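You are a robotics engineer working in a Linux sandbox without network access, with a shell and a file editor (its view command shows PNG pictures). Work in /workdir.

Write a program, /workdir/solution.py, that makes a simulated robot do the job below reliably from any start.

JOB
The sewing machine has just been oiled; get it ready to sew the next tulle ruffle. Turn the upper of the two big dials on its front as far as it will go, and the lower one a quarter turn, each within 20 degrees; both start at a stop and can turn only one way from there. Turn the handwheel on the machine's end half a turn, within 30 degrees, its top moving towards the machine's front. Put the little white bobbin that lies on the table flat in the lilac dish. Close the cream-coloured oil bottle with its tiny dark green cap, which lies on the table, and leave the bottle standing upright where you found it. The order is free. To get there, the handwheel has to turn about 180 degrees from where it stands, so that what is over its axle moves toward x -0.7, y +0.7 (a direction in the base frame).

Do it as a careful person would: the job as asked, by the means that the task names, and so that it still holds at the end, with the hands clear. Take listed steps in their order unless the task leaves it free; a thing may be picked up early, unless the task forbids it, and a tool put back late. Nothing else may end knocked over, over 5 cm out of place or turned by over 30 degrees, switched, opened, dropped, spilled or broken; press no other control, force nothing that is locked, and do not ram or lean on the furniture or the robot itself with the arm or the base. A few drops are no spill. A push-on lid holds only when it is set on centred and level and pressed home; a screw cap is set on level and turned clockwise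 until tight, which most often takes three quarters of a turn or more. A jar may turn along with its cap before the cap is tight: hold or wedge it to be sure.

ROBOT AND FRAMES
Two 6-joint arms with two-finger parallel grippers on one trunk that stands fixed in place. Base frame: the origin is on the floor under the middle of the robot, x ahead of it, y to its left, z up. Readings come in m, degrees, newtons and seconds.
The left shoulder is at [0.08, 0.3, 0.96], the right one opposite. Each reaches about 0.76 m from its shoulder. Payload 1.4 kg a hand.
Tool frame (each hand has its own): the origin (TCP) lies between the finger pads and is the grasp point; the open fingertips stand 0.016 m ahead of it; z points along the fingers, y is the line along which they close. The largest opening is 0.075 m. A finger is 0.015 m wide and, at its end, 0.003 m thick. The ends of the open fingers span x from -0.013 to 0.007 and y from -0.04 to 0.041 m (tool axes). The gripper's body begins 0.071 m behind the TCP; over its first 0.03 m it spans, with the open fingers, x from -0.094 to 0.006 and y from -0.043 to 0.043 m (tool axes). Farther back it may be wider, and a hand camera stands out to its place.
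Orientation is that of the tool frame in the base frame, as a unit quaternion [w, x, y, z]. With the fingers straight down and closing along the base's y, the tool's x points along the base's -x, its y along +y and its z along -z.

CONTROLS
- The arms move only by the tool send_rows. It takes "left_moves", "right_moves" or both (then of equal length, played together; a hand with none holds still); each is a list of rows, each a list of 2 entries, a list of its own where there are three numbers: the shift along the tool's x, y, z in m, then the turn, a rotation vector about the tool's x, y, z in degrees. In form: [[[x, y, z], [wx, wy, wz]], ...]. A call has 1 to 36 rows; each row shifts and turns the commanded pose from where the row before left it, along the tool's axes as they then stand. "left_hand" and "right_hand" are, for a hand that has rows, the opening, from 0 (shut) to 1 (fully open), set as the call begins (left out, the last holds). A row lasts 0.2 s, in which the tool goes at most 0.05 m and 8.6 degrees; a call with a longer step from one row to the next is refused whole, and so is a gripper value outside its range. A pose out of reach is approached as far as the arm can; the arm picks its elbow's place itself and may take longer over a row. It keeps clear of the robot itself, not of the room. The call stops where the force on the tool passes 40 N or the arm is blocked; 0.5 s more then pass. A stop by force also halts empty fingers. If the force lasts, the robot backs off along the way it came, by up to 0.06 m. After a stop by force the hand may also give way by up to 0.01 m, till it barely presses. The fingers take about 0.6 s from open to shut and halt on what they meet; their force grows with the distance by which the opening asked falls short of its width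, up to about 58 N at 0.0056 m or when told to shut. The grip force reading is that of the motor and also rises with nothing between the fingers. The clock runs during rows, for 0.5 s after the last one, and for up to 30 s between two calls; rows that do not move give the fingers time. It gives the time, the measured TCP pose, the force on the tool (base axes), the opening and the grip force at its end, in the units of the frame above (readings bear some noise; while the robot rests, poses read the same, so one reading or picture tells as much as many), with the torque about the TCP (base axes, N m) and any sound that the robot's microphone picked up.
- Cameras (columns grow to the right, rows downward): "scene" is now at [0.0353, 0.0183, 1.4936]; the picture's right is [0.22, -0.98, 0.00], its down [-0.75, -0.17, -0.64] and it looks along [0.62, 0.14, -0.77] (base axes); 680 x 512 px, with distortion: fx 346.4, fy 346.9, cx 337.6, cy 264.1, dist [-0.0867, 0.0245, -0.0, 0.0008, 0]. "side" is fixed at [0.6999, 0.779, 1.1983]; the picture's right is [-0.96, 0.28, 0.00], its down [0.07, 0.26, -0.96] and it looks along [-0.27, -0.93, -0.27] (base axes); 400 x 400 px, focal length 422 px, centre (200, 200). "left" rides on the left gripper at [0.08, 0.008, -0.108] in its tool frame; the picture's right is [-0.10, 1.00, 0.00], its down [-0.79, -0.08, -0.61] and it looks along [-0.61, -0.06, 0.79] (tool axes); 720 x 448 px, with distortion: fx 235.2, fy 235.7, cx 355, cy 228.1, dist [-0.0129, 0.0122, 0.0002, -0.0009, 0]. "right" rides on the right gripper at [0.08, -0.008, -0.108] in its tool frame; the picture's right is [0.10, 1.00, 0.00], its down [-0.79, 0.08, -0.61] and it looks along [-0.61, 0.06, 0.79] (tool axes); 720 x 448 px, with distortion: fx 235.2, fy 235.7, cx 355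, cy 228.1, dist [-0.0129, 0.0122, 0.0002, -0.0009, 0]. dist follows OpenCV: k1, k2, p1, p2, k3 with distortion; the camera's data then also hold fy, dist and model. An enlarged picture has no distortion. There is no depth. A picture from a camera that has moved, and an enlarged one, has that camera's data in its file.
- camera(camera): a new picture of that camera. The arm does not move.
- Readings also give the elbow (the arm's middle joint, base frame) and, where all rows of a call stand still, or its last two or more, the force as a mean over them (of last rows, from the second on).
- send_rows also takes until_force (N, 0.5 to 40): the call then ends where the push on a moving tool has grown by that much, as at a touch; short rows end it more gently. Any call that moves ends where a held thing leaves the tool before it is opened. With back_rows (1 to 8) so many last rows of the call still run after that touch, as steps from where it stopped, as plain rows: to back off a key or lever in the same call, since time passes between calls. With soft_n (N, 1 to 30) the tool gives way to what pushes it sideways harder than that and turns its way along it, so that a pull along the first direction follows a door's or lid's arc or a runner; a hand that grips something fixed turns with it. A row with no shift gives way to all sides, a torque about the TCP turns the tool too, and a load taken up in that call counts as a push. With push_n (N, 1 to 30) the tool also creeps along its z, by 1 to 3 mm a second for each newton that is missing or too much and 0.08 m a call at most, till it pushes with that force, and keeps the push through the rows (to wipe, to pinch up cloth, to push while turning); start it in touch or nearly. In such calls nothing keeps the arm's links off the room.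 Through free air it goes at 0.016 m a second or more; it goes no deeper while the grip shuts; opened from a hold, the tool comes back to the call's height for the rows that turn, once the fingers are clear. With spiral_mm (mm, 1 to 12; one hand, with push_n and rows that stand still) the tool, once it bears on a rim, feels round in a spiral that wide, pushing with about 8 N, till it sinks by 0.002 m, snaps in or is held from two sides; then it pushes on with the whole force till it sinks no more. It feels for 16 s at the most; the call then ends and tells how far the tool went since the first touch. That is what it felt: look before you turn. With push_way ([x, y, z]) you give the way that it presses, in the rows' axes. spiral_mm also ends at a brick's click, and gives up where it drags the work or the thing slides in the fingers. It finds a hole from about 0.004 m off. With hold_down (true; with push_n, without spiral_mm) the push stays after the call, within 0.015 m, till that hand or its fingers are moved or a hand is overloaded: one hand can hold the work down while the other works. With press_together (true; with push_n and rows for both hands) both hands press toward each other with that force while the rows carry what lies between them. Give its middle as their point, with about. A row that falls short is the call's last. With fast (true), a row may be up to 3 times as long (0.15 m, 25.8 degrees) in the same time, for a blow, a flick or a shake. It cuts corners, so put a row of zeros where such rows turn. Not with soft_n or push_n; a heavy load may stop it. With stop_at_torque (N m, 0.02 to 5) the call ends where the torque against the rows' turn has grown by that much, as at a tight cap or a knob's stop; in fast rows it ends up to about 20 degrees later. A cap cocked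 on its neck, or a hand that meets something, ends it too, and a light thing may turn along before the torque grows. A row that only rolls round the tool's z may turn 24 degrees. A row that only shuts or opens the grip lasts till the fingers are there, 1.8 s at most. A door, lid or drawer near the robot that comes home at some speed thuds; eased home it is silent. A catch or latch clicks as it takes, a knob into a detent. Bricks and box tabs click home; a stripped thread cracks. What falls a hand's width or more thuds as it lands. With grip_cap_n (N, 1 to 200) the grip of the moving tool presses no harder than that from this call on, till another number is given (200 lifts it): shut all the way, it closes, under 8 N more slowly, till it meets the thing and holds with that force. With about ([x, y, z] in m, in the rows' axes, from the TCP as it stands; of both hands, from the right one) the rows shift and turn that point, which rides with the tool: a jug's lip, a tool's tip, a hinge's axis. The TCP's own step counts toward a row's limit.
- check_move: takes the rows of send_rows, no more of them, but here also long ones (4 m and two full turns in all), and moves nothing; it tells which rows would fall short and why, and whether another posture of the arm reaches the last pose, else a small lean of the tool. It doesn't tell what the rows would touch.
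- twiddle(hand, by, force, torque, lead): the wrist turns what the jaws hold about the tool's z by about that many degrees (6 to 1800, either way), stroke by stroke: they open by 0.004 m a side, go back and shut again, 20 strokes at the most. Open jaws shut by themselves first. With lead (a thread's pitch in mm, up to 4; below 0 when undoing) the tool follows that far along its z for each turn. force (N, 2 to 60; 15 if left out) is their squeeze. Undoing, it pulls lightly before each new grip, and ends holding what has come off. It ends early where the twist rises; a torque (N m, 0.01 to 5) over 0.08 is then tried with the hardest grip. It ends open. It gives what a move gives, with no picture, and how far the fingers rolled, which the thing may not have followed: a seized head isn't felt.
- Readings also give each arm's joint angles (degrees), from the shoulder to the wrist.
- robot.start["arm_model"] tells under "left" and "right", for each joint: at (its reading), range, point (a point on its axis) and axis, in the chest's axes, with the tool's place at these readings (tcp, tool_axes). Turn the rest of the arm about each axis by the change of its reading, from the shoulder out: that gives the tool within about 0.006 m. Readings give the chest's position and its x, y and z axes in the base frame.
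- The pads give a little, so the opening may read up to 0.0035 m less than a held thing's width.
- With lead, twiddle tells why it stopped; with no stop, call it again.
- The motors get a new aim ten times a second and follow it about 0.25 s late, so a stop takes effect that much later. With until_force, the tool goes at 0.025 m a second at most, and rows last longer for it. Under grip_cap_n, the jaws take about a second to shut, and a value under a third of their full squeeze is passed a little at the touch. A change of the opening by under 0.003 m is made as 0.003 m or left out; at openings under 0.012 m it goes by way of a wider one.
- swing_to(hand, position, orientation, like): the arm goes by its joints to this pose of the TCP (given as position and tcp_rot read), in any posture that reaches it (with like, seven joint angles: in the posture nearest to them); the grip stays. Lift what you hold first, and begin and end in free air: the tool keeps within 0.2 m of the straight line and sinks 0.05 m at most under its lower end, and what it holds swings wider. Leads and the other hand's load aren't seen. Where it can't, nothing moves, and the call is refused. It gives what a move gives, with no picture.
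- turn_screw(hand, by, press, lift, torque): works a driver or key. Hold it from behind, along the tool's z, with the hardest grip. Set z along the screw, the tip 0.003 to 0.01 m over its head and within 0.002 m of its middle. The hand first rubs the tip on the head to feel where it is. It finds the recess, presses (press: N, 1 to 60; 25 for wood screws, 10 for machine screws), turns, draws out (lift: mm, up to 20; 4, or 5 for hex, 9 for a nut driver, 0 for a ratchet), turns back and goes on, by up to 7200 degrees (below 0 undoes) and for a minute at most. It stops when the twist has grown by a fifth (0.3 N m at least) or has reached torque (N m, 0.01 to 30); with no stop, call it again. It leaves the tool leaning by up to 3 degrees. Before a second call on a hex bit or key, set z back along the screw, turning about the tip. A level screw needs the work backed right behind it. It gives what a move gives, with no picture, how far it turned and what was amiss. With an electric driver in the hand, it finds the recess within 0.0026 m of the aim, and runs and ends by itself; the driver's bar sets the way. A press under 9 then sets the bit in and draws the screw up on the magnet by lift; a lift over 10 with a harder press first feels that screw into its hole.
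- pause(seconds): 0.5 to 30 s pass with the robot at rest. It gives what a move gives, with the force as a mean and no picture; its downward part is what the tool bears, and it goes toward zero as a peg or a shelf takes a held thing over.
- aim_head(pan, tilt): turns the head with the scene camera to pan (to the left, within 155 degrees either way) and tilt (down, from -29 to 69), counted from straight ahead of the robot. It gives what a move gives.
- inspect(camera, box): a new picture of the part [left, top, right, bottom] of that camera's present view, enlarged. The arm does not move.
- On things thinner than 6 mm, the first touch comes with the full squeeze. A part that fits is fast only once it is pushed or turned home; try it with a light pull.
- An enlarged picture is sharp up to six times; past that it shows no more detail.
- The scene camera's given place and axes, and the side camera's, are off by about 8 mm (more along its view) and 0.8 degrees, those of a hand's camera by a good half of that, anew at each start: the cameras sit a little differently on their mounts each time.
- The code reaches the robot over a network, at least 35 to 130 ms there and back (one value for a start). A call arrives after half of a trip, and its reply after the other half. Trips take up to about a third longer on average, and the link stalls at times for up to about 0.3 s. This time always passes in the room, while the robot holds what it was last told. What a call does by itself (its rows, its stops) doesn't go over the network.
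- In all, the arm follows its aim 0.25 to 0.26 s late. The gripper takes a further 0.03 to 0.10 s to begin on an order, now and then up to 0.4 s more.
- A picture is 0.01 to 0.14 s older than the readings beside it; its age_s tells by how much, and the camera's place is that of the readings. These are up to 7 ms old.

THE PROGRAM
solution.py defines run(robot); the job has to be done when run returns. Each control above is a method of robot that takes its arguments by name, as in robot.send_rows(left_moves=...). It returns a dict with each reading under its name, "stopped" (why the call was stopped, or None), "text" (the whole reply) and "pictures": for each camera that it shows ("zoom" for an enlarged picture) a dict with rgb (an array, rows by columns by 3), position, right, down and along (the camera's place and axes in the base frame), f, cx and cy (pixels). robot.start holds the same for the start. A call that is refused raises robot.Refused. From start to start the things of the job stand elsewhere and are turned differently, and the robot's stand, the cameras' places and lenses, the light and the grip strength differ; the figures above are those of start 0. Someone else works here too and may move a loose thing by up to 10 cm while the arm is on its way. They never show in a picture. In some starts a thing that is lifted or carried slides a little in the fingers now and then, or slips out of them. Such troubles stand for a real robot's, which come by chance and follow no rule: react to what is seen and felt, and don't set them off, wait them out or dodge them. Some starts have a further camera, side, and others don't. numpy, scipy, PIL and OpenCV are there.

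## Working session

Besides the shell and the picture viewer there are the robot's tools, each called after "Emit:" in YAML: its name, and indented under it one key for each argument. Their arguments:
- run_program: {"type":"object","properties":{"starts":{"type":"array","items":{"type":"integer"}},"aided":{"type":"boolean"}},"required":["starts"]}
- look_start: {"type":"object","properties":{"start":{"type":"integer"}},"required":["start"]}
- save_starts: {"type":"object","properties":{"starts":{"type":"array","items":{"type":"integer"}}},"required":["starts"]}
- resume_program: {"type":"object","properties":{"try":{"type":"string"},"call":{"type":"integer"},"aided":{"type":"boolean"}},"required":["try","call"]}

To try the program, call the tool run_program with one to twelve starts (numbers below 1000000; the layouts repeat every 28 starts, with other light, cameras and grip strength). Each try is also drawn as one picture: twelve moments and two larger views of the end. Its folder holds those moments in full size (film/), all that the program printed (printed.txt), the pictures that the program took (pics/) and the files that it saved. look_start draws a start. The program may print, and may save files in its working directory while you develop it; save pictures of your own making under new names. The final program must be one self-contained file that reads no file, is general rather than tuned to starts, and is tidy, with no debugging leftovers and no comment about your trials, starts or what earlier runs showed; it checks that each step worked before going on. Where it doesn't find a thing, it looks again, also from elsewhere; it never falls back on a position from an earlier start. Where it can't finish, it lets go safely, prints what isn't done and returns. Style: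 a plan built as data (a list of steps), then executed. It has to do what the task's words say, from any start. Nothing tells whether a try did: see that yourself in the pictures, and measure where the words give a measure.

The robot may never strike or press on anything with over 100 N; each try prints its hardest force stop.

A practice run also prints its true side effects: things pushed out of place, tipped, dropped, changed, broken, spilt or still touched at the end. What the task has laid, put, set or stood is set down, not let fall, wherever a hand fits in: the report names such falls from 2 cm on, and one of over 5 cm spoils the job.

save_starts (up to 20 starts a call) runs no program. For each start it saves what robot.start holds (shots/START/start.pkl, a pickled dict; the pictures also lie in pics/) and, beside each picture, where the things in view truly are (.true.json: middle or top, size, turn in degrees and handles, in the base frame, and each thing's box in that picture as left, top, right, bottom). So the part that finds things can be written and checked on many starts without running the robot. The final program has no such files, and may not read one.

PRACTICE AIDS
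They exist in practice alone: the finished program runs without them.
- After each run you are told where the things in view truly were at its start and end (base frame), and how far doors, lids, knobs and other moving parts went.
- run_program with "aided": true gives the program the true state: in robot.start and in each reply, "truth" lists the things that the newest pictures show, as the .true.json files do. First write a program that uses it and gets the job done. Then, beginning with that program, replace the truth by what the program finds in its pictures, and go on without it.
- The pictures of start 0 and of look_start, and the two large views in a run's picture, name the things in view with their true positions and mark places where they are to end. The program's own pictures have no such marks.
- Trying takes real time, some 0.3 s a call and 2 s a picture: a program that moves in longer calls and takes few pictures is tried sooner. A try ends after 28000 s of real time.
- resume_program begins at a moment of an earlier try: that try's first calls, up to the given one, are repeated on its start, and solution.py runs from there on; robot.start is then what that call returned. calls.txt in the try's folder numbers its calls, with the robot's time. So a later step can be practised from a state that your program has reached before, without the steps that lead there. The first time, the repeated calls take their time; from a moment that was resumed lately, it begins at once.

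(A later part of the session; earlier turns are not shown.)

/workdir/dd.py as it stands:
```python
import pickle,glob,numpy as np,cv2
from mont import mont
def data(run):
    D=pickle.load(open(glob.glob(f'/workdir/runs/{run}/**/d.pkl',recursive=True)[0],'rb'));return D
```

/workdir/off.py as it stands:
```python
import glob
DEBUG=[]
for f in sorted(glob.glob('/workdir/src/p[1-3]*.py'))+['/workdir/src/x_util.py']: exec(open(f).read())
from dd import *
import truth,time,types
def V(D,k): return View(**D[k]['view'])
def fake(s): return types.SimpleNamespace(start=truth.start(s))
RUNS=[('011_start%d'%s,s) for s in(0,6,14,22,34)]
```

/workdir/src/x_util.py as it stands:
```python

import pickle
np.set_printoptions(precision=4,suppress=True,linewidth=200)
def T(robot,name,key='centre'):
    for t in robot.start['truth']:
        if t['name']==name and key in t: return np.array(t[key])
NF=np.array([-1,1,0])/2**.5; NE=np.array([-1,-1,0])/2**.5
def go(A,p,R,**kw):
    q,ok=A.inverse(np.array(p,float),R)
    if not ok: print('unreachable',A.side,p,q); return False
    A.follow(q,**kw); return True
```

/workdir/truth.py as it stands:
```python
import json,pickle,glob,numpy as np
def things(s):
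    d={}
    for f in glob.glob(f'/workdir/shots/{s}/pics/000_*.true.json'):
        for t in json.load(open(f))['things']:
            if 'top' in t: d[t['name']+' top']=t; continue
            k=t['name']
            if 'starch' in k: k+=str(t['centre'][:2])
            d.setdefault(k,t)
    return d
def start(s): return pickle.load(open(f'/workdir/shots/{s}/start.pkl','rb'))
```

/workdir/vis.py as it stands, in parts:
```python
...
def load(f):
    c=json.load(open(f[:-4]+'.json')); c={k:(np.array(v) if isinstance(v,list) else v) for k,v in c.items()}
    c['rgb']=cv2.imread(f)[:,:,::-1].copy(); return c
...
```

View /workdir/pics/m1.png

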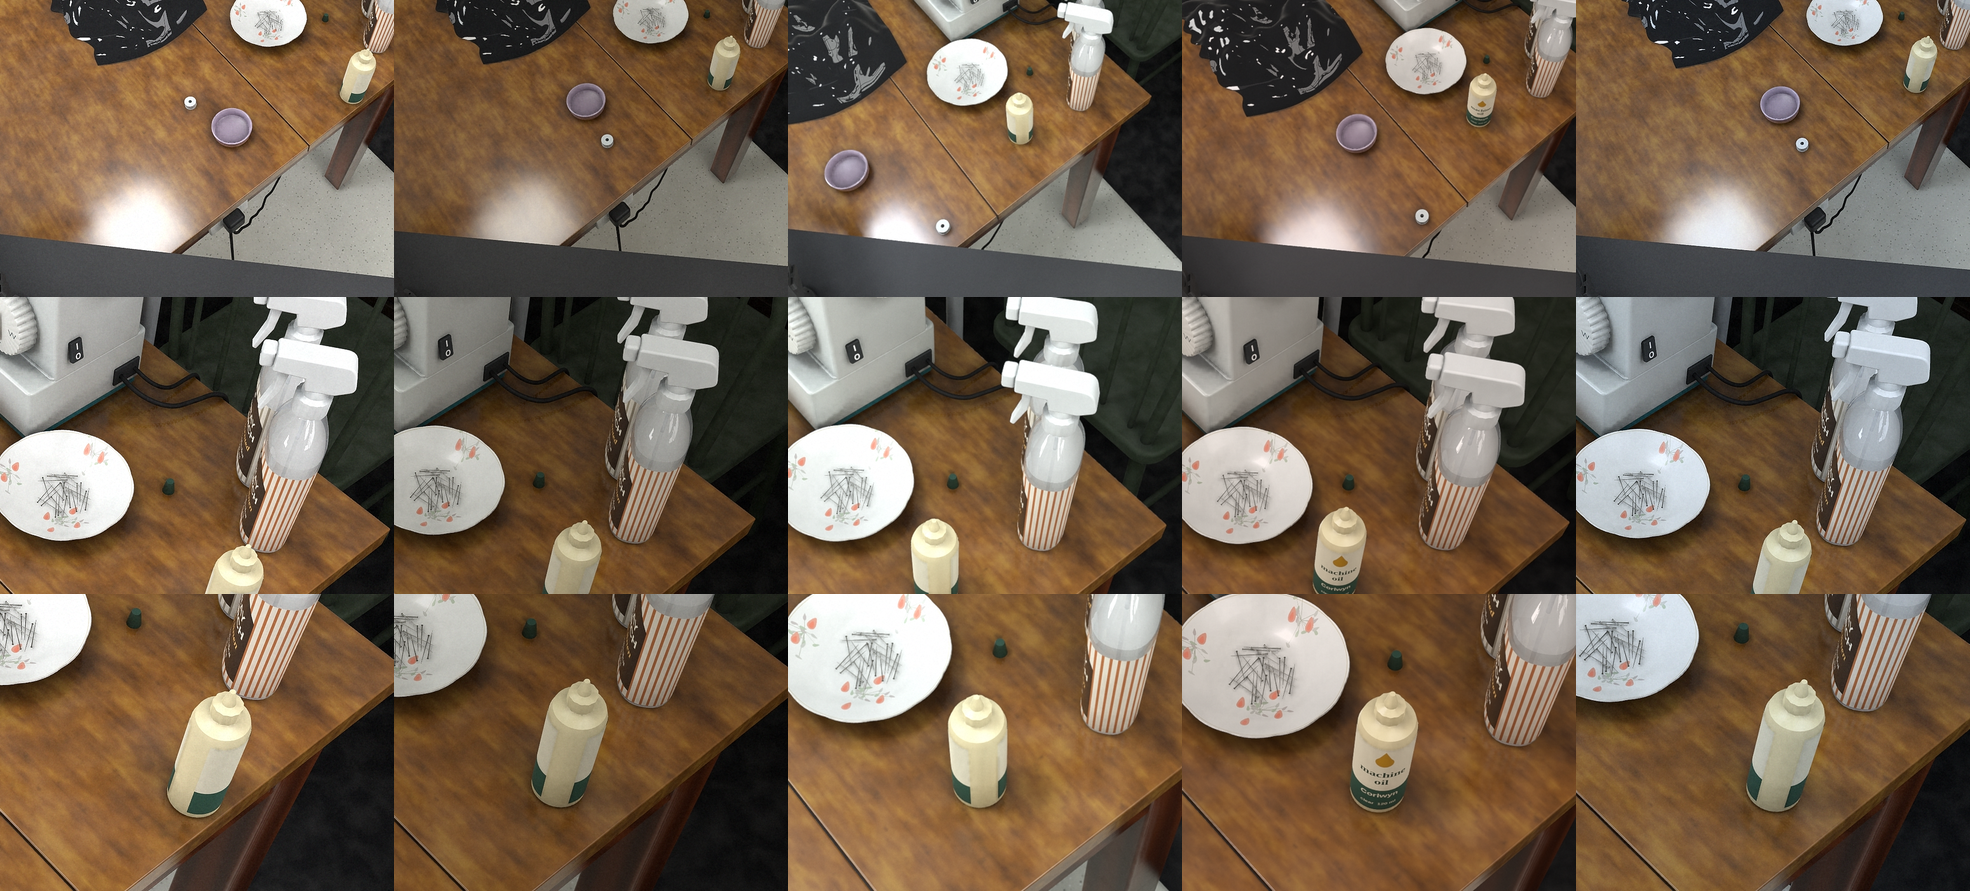

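```bash
cd /workdir; ls runs/011_start0/pics | head -12 | tr '\n' ' '; cat > t8.py <<'E'
from off import *
import json
np.set_printoptions(precision=2)
def woodcol(rgb):
    p=rgb[::3,::3].reshape(-1,3).astype(float)+4;m=(p[:,0]>1.25*p[:,1])&(p[:,1]>1.2*p[:,2])&(p[:,0]>40);return np.median(p[m],0)
acc={}
for s in range(40):
  for cam in('scene','right','left'):
    rgb=cv2.imread(f'shots/{s}/pics/000_{cam}.png')[...,::-1];w=woodcol(rgb);acc.setdefault('wood '+cam,[]).append([np.log(w[0]/w[1]),np.log(w[2]/w[1]),w[1]/100])
    for t in json.load(open(f'shots/{s}/pics/000_{cam}.true.json'))['things']:
        if 'box' not in t or 'top' in t: continue
        l,tp,r,b=t['box'];fx,fy={'wound bobbin':(.3,.35),'machine oil bottle':(.5,.3),'flowered saucer':(.7,.3)}.get(t['name'],(.5,.5))
        if t['name'] not in('wound bobbin','machine oil bottle','flowered saucer','oil bottle cap','lilac dish','handwheel','gathered tulle ruffle','power switch'): continue
        x,y=int(l+fx*(r-l)),int(tp+fy*(b-tp));k=0 if r-l<14 else 2
        if not(2<x<rgb.shape[1]-3 and 2<y<rgb.shape[0]-3): continue
        c=np.median(rgb[y-k:y+k+1,x-k:x+k+1].reshape(-1,3),0)+4;c=c/w
        acc.setdefault(t['name']+' '+cam,[]).append([np.log(c[0]/c[1]),np.log(c[2]/c[1]),np.log(c[1])])
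for k in sorted(acc):
    a=np.array(acc[k]);print('%-28s'%k,len(a),np.nanpercentile(a,[10,50,90],axis=0).T.ravel())
E
python3 t8.py 2>&1 | grep -v Warn
```

```text
000_left.json 000_left.png 000_right.json 000_right.png 000_scene.json 000_scene.png 000_side.json 000_side.png 005_zoom.json 005_zoom.png 010_zoom.json 010_zoom.png flowered saucer left         39 [-0.33 -0.31 -0.29  0.4   0.42  0.45  0.47  0.66  0.72]
flowered saucer right        39 [-0.36 -0.33 -0.28  0.38  0.44  0.48  0.65  0.8   0.88]
flowered saucer scene        39 [-0.33 -0.32 -0.3   0.42  0.44  0.46  0.74  0.81  0.85]
gathered tulle ruffle left   40 [-0.34 -0.3  -0.25  0.39  0.44  0.49 -0.93 -0.64 -0.14]
gathered tulle ruffle right  36 [-0.37 -0.34 -0.32  0.42  0.47  0.51 -0.92 -0.8  -0.61]
gathered tulle ruffle scene  40 [-0.34 -0.32 -0.3   0.41  0.44  0.49 -0.87 -0.68 -0.13]
handwheel left               10 [-0.31 -0.31 -0.3   0.38  0.39  0.42  0.36  0.44  0.54]
handwheel scene              40 [-0.32 -0.31 -0.3   0.39  0.41  0.44  0.67  0.7   0.73]
lilac dish left              32 [-0.23 -0.22 -0.2   0.53  0.54  0.56  0.16  0.25  0.33]
lilac dish right             10 [-0.25 -0.23 -0.13  0.51  0.57  0.58 -0.19  0.49  0.56]
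lilac dish scene             40 [-0.25 -0.23 -0.22  0.51  0.54  0.55  0.27  0.34  0.41]
machine oil bottle left      34 [-0.66 -0.29 -0.25  0.22  0.3   0.34 -0.25  0.49  0.7 ]
machine oil bottle right     39 [-0.7  -0.3  -0.27  0.22  0.31  0.37 -0.18  0.66  0.76]
machine oil bottle scene     40 [-0.32 -0.3  -0.28  0.27  0.31  0.36  0.73  0.78  0.83]
oil bottle cap left          39 [-0.54 -0.48 -0.42  0.24  0.3   0.34 -0.78 -0.69 -0.6 ]
oil bottle cap right         14 [-0.56 -0.52 -0.24  0.14  0.22  0.28 -0.68 -0.56 -0.45]
oil bottle cap scene         23 [-0.59 -0.48 -0.4   0.09  0.17  0.23 -0.93 -0.79 -0.6 ]
power switch left            35 [-0.39 -0.35 -0.31  0.4   0.43  0.47 -1.07 -0.95 -0.75]
power switch right           38 [-0.36 -0.34 -0.32  0.41  0.45  0.49 -0.31 -0.19  0.59]
power switch scene           39 [-0.35 -0.33 -0.31  0.41  0.43  0.46 -0.64 -0.26  0.02]
wood left                    40 [ 0.29  0.3   0.32 -0.46 -0.44 -0.42  1.08  1.23  1.35]
wood right                   40 [ 0.28  0.32  0.35 -0.5  -0.45 -0.41  1.01  1.12  1.22]
wood scene                   40 [ 0.29  0.31  0.34 -0.47 -0.44 -0.42  1.05  1.12  1.23]
wound bobbin left            22 [-0.34 -0.32 -0.29  0.42  0.44  0.46  0.64  0.73  0.78]
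wound bobbin right           4 [-0.28 -0.27 -0.13  0.33  0.37  0.4   0.02  0.17  0.35]
wound bobbin scene           39 [-0.34 -0.33 -0.31  0.41  0.44  0.46  0.66  0.77  0.85]
```

```bash
cd /workdir && ls -la && ls runs && cat src/p1_base.py
```

```text
total 8308
drwxr-xr-x  7 agent agent    4096 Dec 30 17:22 .
drwxr-xr-x 22 root  root     4096 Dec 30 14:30 ..
-rw-r--r--  1 agent agent    1349 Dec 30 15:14 an1.py
-rw-r--r--  1 agent agent     828 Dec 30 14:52 ba.py
-rw-r--r--  1 agent agent 8334122 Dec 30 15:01 ba2.pkl
-rw-r--r--  1 agent agent    3471 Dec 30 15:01 ba2.py
-rw-r--r--  1 agent agent    2762 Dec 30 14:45 coll.py
-rw-r--r--  1 agent agent     172 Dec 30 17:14 dd.py
-rw-r--r--  1 agent agent    1024 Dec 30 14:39 e1.py
-rw-r--r--  1 agent agent    1376 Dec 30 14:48 e2.py
-rw-r--r--  1 agent agent    1113 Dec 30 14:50 e3.py
-rw-r--r--  1 agent agent     937 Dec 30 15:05 e4.py
-rw-r--r--  1 agent agent    1090 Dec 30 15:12 e5.py
-rw-r--r--  1 agent agent    1717 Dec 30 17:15 e6.py
-rw-r--r--  1 agent agent    1664 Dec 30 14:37 kin.py
-rw-r--r--  1 agent agent    5854 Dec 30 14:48 lib0.py
-rw-r--r--  1 agent agent    6028 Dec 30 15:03 lib1.py
-rw-r--r--  1 agent agent     512 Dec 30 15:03 lib2.py
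-rw-r--r--  1 agent agent     740 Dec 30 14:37 mont.py
-rw-r--r--  1 agent agent     319 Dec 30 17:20 off.py
drwxr-xr-x  2 agent agent    4096 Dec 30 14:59 pics
-rw-r--r--  1 agent agent     935 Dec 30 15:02 rect.py
drwxr-xr-x 18 agent agent    4096 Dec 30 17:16 runs
drwxr-xr-x 42 agent agent    4096 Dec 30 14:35 shots
-rw-r--r--  1 agent agent   18133 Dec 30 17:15 solution.py
drwxr-xr-x  2 agent agent    4096 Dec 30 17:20 src
drwxr-xr-x  3 agent agent    4096 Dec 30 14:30 start0
-rw-r--r--  1 agent agent     990 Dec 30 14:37 t1.py
-rw-r--r--  1 agent agent     862 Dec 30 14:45 t2.py
-rw-r--r--  1 agent agent     918 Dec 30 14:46 t3.py
-rw-r--r--  1 agent agent    1854 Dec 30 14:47 t4.py
-rw-r--r--  1 agent agent     888 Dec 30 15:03 t5.py
-rw-r--r--  1 agent agent     569 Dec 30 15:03 t6.py
-rw-r--r--  1 agent agent     853 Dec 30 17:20 t7.py
-rw-r--r--  1 agent agent    1303 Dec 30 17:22 t8.py
-rw-r--r--  1 agent agent     432 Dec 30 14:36 truth.py
-rw-r--r--  1 agent agent    2311 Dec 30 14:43 vis.py
003_start0
004_start0
005_start0
006_start0
007_start0
008_start5
009_start0
009_start5
009_start7
010_start5
011_start0
011_start14
011_start22
011_start27
011_start34
011_start6
"""Get a freshly oiled sewing machine ready: two dials, the handwheel, a bobbin and a bottle cap.

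Lengths are in metres and angles in degrees. The head camera surveys the table, the hand
cameras are registered against that survey, and every step is measured again after it is done.
"""
from dataclasses import dataclass, replace

import cv2
import numpy as np
from scipy import ndimage
from scipy.optimize import least_squares
from scipy.spatial.transform import Rotation

UP = np.array([0.0, 0.0, 1.0])
TABLE = 0.75
FINGERTIP = np.array([0.0, 0.0, 0.016])
FULL_OPENING = 0.075


class Trouble(Exception):
    """A step did not go as planned; the message says what was seen or felt."""


# ---------------------------------------------------------------- geometry

def unit(v):
    v = np.asarray(v, float)
    return v / np.linalg.norm(v, axis=-1, keepdims=True)


def turn(axis, degrees):
    """Rotation matrices about one axis, for one angle or an array of them."""
    degrees = np.asarray(degrees, float)
    vectors = degrees.reshape(-1, 1) * unit(axis)
    return Rotation.from_rotvec(vectors, degrees=True).as_matrix().reshape(degrees.shape + (3, 3))


def rotation_vector(matrix):
    flat = Rotation.from_matrix(matrix.reshape(-1, 3, 3)).as_rotvec(degrees=True)
    return flat.reshape(matrix.shape[:-1])


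def rotation_matrix(vector):
    return Rotation.from_rotvec(vector, degrees=True).as_matrix()


def apply(matrices, vectors):
    return np.einsum('...ij,...j->...i', matrices, vectors)


def pointing(heading, dip, roll=0.0):
    """Tool axes for fingers that point along a heading, dipped below level, camera underneath."""
    level = np.array([[0.0, 0.0, 1.0], [0.0, 1.0, 0.0], [-1.0, 0.0, 0.0]])
    return turn(UP, heading) @ turn([0, 1, 0], dip) @ turn([1, 0, 0], roll) @ level


def ring(radius, count=24, first=0.0, last=360.0):
    angles = np.radians(np.linspace(first, last, count, endpoint=False))
    return radius * np.stack([np.cos(angles), np.sin(angles), np.zeros(count)], -1)


def grid(*axes):
    return np.stack(np.meshgrid(*axes, indexing='ij'), -1).reshape(-1, len(axes))


def wrap(degrees):
    return (degrees + 180.0) % 360.0 - 180.0


# ---------------------------------------------------------------- pictures

@dataclass
class View:
    """A picture with its camera; the columns of axes are right, down and along."""
    rgb: np.ndarray
    position: np.ndarray
    axes: np.ndarray
    focal: np.ndarray
    centre: np.ndarray
    distortion: np.ndarray

    @classmethod
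    def of(cls, picture):
        axes = np.array([picture[name] for name in ('right', 'down', 'along')], float).T
        return cls(np.asarray(picture['rgb']), np.array(picture['position'], float),
                   Rotation.from_matrix(axes).as_matrix(),
                   np.array([picture['f'], picture.get('fy', picture['f'])], float),
                   np.array([picture['cx'], picture['cy']], float),
                   np.array(picture.get('dist', np.zeros(5)), float))

    @property
    def size(self):
        return np.array(self.rgb.shape[1::-1])

    def _bend(self, xy):
        k1, k2, p1, p2, k3 = self.distortion
        x, y = xy[..., 0], xy[..., 1]
        r2 = np.minimum(x * x + y * y, 4.0)
        radial = k1 * r2 + k2 * r2 ** 2 + k3 * r2 ** 3
        return np.stack([x * radial + 2 * p1 * x * y + p2 * (r2 + 2 * x * x),
                         y * radial + p1 * (r2 + 2 * y * y) + 2 * p2 * x * y], -1)

    def project(self, points):
        local = (np.asarray(points) - self.position) @ self.axes
        xy = local[..., :2] / np.maximum(local[..., 2:], 1e-3)
        if self.distortion.any():
            xy = xy + self._bend(xy)
        return self.centre + self.focal * xy

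    def rays(self, pixels):
        seen = xy = (np.asarray(pixels, float) - self.centre) / self.focal
        for _ in range(8):
            xy = seen - self._bend(xy)
        return unit(np.concatenate([xy, np.ones_like(xy[..., :1])], -1) @ self.axes.T)

    def at_height(self, pixels, height):
        rays = self.rays(pixels)
        return self.position + rays * (height - self.position[2]) / rays[..., 2:]

    def shows(self, points, margin=0):
        pixels = self.project(points)
        return np.all((pixels >= margin) & (pixels <= self.size - 1 - margin), -1)

    def pixel_size(self, point):
        return (point - self.position) @ self.axes[:, 2] / self.focal[0]

    def sample(self, image, points, outside=0.0):
        """Values of an image of this view where the points appear."""
        pixels = self.project(points)
        flat = pixels.reshape(-1, 2).T[::-1]
        planes = image[..., None] if image.ndim == 2 else image
        values = [ndimage.map_coordinates(planes[..., k], flat, np.float32, order=1, cval=outside)
                  for k in range(planes.shape[2])]
        return np.stack(values, -1).reshape(pixels.shape[:-1] + image.shape[2:])

    def moved(self, shift, rotation):
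        return replace(self, position=self.position + shift, axes=rotation @ self.axes)

    def box_around(self, point, span):
        half = max(span / 2 / self.pixel_size(point), 12)
        middle = np.clip(self.project(point), 8, self.size - 8)
        corners = np.clip([middle - half, middle + half], 0, self.size)
        return [int(v) for v in corners.ravel()]


# ---------------------------------------------------------------- arms

class Arm:
    """One arm, moved in joint space.

    The motors' readings differ from the true joint angles by an offset that the cameras measure.
    Poses given to and taken from this class are true ones.
    """
    JOINTS = [0, 1, 3, 4, 5, 6]
    PLAY = np.array([0.15, 0.5, 0.3, 0.15, 0.2, 0.15])
    MOBILITY = np.array([1.0, 0.5, 1.0, 1.5, 1.0, 0.3])

    def __init__(self, robot, side):
        self.robot, self.side, self.reading = robot, side, robot.start
        model = robot.start['arm_model'][side]
        chest = np.array(robot.start['chest position'])
        self.zero = np.array(model['at'])[self.JOINTS]
        self.limits = np.array(model['range'])[self.JOINTS]
        self.pivots = np.array(model['point'])[self.JOINTS] + chest
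        self.spindles = unit(np.array(model['axis'])[self.JOINTS])
        self.tcp = np.array(model['tcp']) + chest
        self.tool = Rotation.from_matrix(np.array(model['tool_axes']).T).as_matrix()
        self.offset = np.zeros(6)
        self.sightings = []
        self.aim = self.motors
        point, axes = self.forward(self.aim)
        camera = View.of(robot.start['pictures'][side])
        self.mount = replace(camera, position=(camera.position - point) @ axes, axes=axes.T @ camera.axes)
        self.mount_error = np.zeros(3)

    def chain(self, joints):
        """Tool point, tool axes, joint pivots and joint spindles for any array of joint angles."""
        joints = np.asarray(joints, float)
        axes, shift = np.eye(3), np.zeros(joints.shape[:-1] + (3,))
        pivots, spindles = [], []
        for k in range(6):
            pivots.append(apply(axes, self.pivots[k]) + shift)
            spindles.append(np.broadcast_to(apply(axes, self.spindles[k]), shift.shape))
            axes = axes @ turn(self.spindles[k], joints[..., k] - self.zero[k])
            shift = pivots[k] - apply(axes, self.pivots[k])
        return apply(axes, self.tcp) + shift, axes @ self.tool, np.stack(pivots, -2), np.stack(spindles, -2)

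    def forward(self, joints):
        return self.chain(joints)[:2]

    def linearise(self, joints, point, axes):
        """The Jacobian (per degree) and the remaining shift and turn (radians) to a pose."""
        at, facing, pivots, spindles = self.chain(joints)
        columns = np.concatenate([np.cross(spindles, at[..., None, :] - pivots), spindles], -1)
        twist = np.radians(rotation_vector(axes @ np.swapaxes(facing, -1, -2)))
        return np.radians(np.swapaxes(columns, -1, -2)), np.concatenate([point - at, twist], -1)

    def inverse(self, point, axes, seed=None):
        """Joint angles for any array of poses, and whether each is reached with room to spare."""
        shape = np.broadcast_shapes(np.shape(point)[:-1], np.shape(axes)[:-2])
        joints = np.broadcast_to([0, 25, 100, 0, 90, 0] if seed is None else seed, shape + (6,))
        scale = np.array([1, 1, 1, 0.2, 0.2, 0.2])
        for _ in range(25):
            jacobian, error = self.linearise(joints, point, axes)
            jacobian, error = jacobian * scale[:, None], error * scale
            miss = np.linalg.norm(error, axis=-1)
            if miss.max() < 2e-5:
                break
            across = np.swapaxes(jacobian, -1, -2)
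            step = np.linalg.solve(across @ jacobian + 2e-8 * np.eye(6), across @ error[..., None])[..., 0]
            step /= np.maximum(1, np.abs(step).max(-1, keepdims=True) / 25)
            joints = np.clip(joints + step, self.limits[:, 0], self.limits[:, 1])
        return joints, (miss < 5e-4) & self.allowed(joints)

    def allowed(self, joints):
        """Whether postures keep off the joint limits and the stretched elbow and folded wrist."""
        low = np.maximum(self.limits[:, 0] + 3, [-180, -180, 30, -180, 14, -180])
        high = np.minimum(self.limits[:, 1] - 3, [180, 180, 165, 180, 166, 180])
        motors = joints - self.offset
        return np.all((motors >= low) & (motors <= high), -1)

    def read(self, name):
        return np.array(self.reading[f'{self.side}_{name}'])

    @property
    def motors(self):
        """The motors' angles, refined with the finer reading of the tool's pose."""
        joints = self.read('joint angles')[self.JOINTS]
        axes = Rotation.from_quat(np.roll(self.read('tcp_rot'), -1)).as_matrix()
        jacobian, error = self.linearise(joints, self.read('position'), axes)
        weight = 1 / np.array([5e-5, 5e-5, 5e-5, 1e-3, 1e-3, 1e-3])
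        system = np.vstack([jacobian * weight[:, None], np.eye(6) / 0.03])
        return joints + np.linalg.lstsq(system, np.r_[error * weight, np.zeros(6)], rcond=None)[0]

    @property
    def joints(self):
        return self.motors + self.offset

    @property
    def point(self):
        return self.forward(self.joints)[0]

    @property
    def axes(self):
        return self.forward(self.joints)[1]

    @property
    def width(self):
        return float(self.read('gripper_width'))

    def anchor(self):
        """Set the commanded pose to where the tool is, so that it is known exactly."""
        self.aim = self.motors
        point, axes = self.forward(self.aim)
        self.reading = self.robot.swing_to(
            hand=self.side, position=point.tolist(), like=self.read('joint angles').tolist(),
            orientation=np.roll(Rotation.from_matrix(axes).as_quat(), 1).tolist())

    def command(self, aims, opening=None, **options):
        """Send one row for each set of motor angles."""
        for first in range(0, len(aims), 36):
            points, axes = self.forward(np.vstack([self.aim, aims[first:first + 36]]))
            back = np.swapaxes(axes[:-1], -1, -2)
            rows = np.stack([apply(back, np.diff(points, axis=0)), rotation_vector(back @ axes[1:])], 1)
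            options[f'{self.side}_moves'] = rows.tolist()
            if opening is not None:
                options[f'{self.side}_hand'] = float(np.clip(opening / FULL_OPENING, 0, 1))
            self.reading = self.robot.send_rows(**options)
            self.aim = np.array(aims[first:first + 36][-1])
            if self.reading['stopped']:
                reason = self.reading['stopped']
                self.anchor()
                raise Trouble(f'the {self.side} arm was stopped ({reason})')

    def steer(self, aims, speed=0.2, **options):
        """Run through a list of motor angles at an even pace that eases in and out."""
        aims = np.vstack([self.aim, aims])
        dense = np.concatenate([np.linspace(a, b, 8, endpoint=False) for a, b in zip(aims, aims[1:])] + [aims[-1:]])
        points, axes = self.forward(dense)
        twist = np.linalg.norm(rotation_vector(np.swapaxes(axes[:-1], -1, -2) @ axes[1:]), axis=-1)
        effort = np.max([np.linalg.norm(np.diff(points, axis=0), axis=-1), twist * 0.0055,
                         np.abs(np.diff(dense, axis=0)).max(-1) * 0.004], 0)
        rows = np.r_[0, np.cumsum(effort + 1e-9)] / (0.2 * speed)
        pace = np.r_[0.5, np.ones(max(int(np.ceil(rows[-1] - 1)), 0)), 0.4, 0.1]
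        marks = np.cumsum(pace) / pace.sum() * rows[-1]
        self.command(np.stack([np.interp(marks, rows, column) for column in dense.T], -1), **options)

    def follow(self, path, speed=0.2, **options):
        """Follow true joint angles, leading each motor by the play in its joint."""
        path = np.atleast_2d(path) - self.offset
        steps = np.diff(np.vstack([self.motors, path]), axis=0)
        lead, aims = self.aim - self.motors, []
        for target, step in zip(path, steps):
            lead = np.clip(lead + 4 * step, -self.PLAY, self.PLAY)
            aims.append(target + lead)
        self.steer(aims, speed, **options)

    def line(self, point, axes=None):
        """Joint angles along the straight line from the present pose to another."""
        start, facing = self.forward(self.joints)
        twist = rotation_vector((facing if axes is None else axes) @ facing.T)
        count = int(max(np.linalg.norm(point - start) / 0.01, np.linalg.norm(twist) / 5)) + 1
        share = np.arange(1, count + 1)[:, None] / count
        path, reached = self.inverse(start + share * (point - start), rotation_matrix(share * twist) @ facing, self.joints)
        if not reached[-1]:
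            raise Trouble(f'the {self.side} arm cannot reach {np.round(point, 3)}')
        return path

    def slide(self, point, axes=None, speed=0.08, **options):
        self.follow(self.line(point, axes), speed, **options)

    def settle(self, point, tolerance=0.001, tries=8):
        """Creep onto a point, favouring the joints that have the least play to take up."""
        tolerance = np.broadcast_to(tolerance, 3)
        play = self.PLAY.copy()
        for _ in range(tries):
            jacobian, error = self.linearise(self.joints, point, self.axes)
            if np.linalg.norm(error[:3] / tolerance) < 1:
                break
            before, mobility = self.motors, self.MOBILITY
            for _ in range(3):
                step = mobility * (np.linalg.pinv(jacobian[:3] * mobility) @ error[:3])
                slack = np.maximum(play - np.sign(step) * (self.aim - before), 0)
                mobility = self.MOBILITY / (1 + slack / 0.4)
            push = step + np.sign(step) * np.minimum(slack, 5 * np.abs(step))
            self.command([self.aim + push / 2, self.aim + push, self.aim + push])
        return point - self.point

    def grip(self, opening, force=None):
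        """Set the opening and wait for the fingers."""
        options = {} if force is None else {'grip_cap_n': force}
        self.command([self.aim] * 5, opening, **options)

    def expected_view(self, joints=None):
        point, axes = self.forward(self.joints if joints is None else joints)
        return replace(self.mount, position=point + axes @ (self.mount.position + self.mount_error),
                       axes=axes @ self.mount.axes)

    def look(self, point=None, span=None):
        """A picture from the hand, enlarged around a point if one is given, with its true camera."""
        if point is None:
            picture = self.robot.camera(camera=self.side)['pictures'][self.side]
        else:
            box = self.expected_view().box_around(point, span)
            picture = self.robot.inspect(camera=self.side, box=box)['pictures']['zoom']
        view = View.of(picture)
        (read_point, read_axes), (point, axes) = self.forward(self.motors), self.forward(self.joints)
        place = (view.position - read_point) @ read_axes + self.mount_error
        return replace(view, position=point + axes @ place, axes=axes @ read_axes.T @ view.axes)
```

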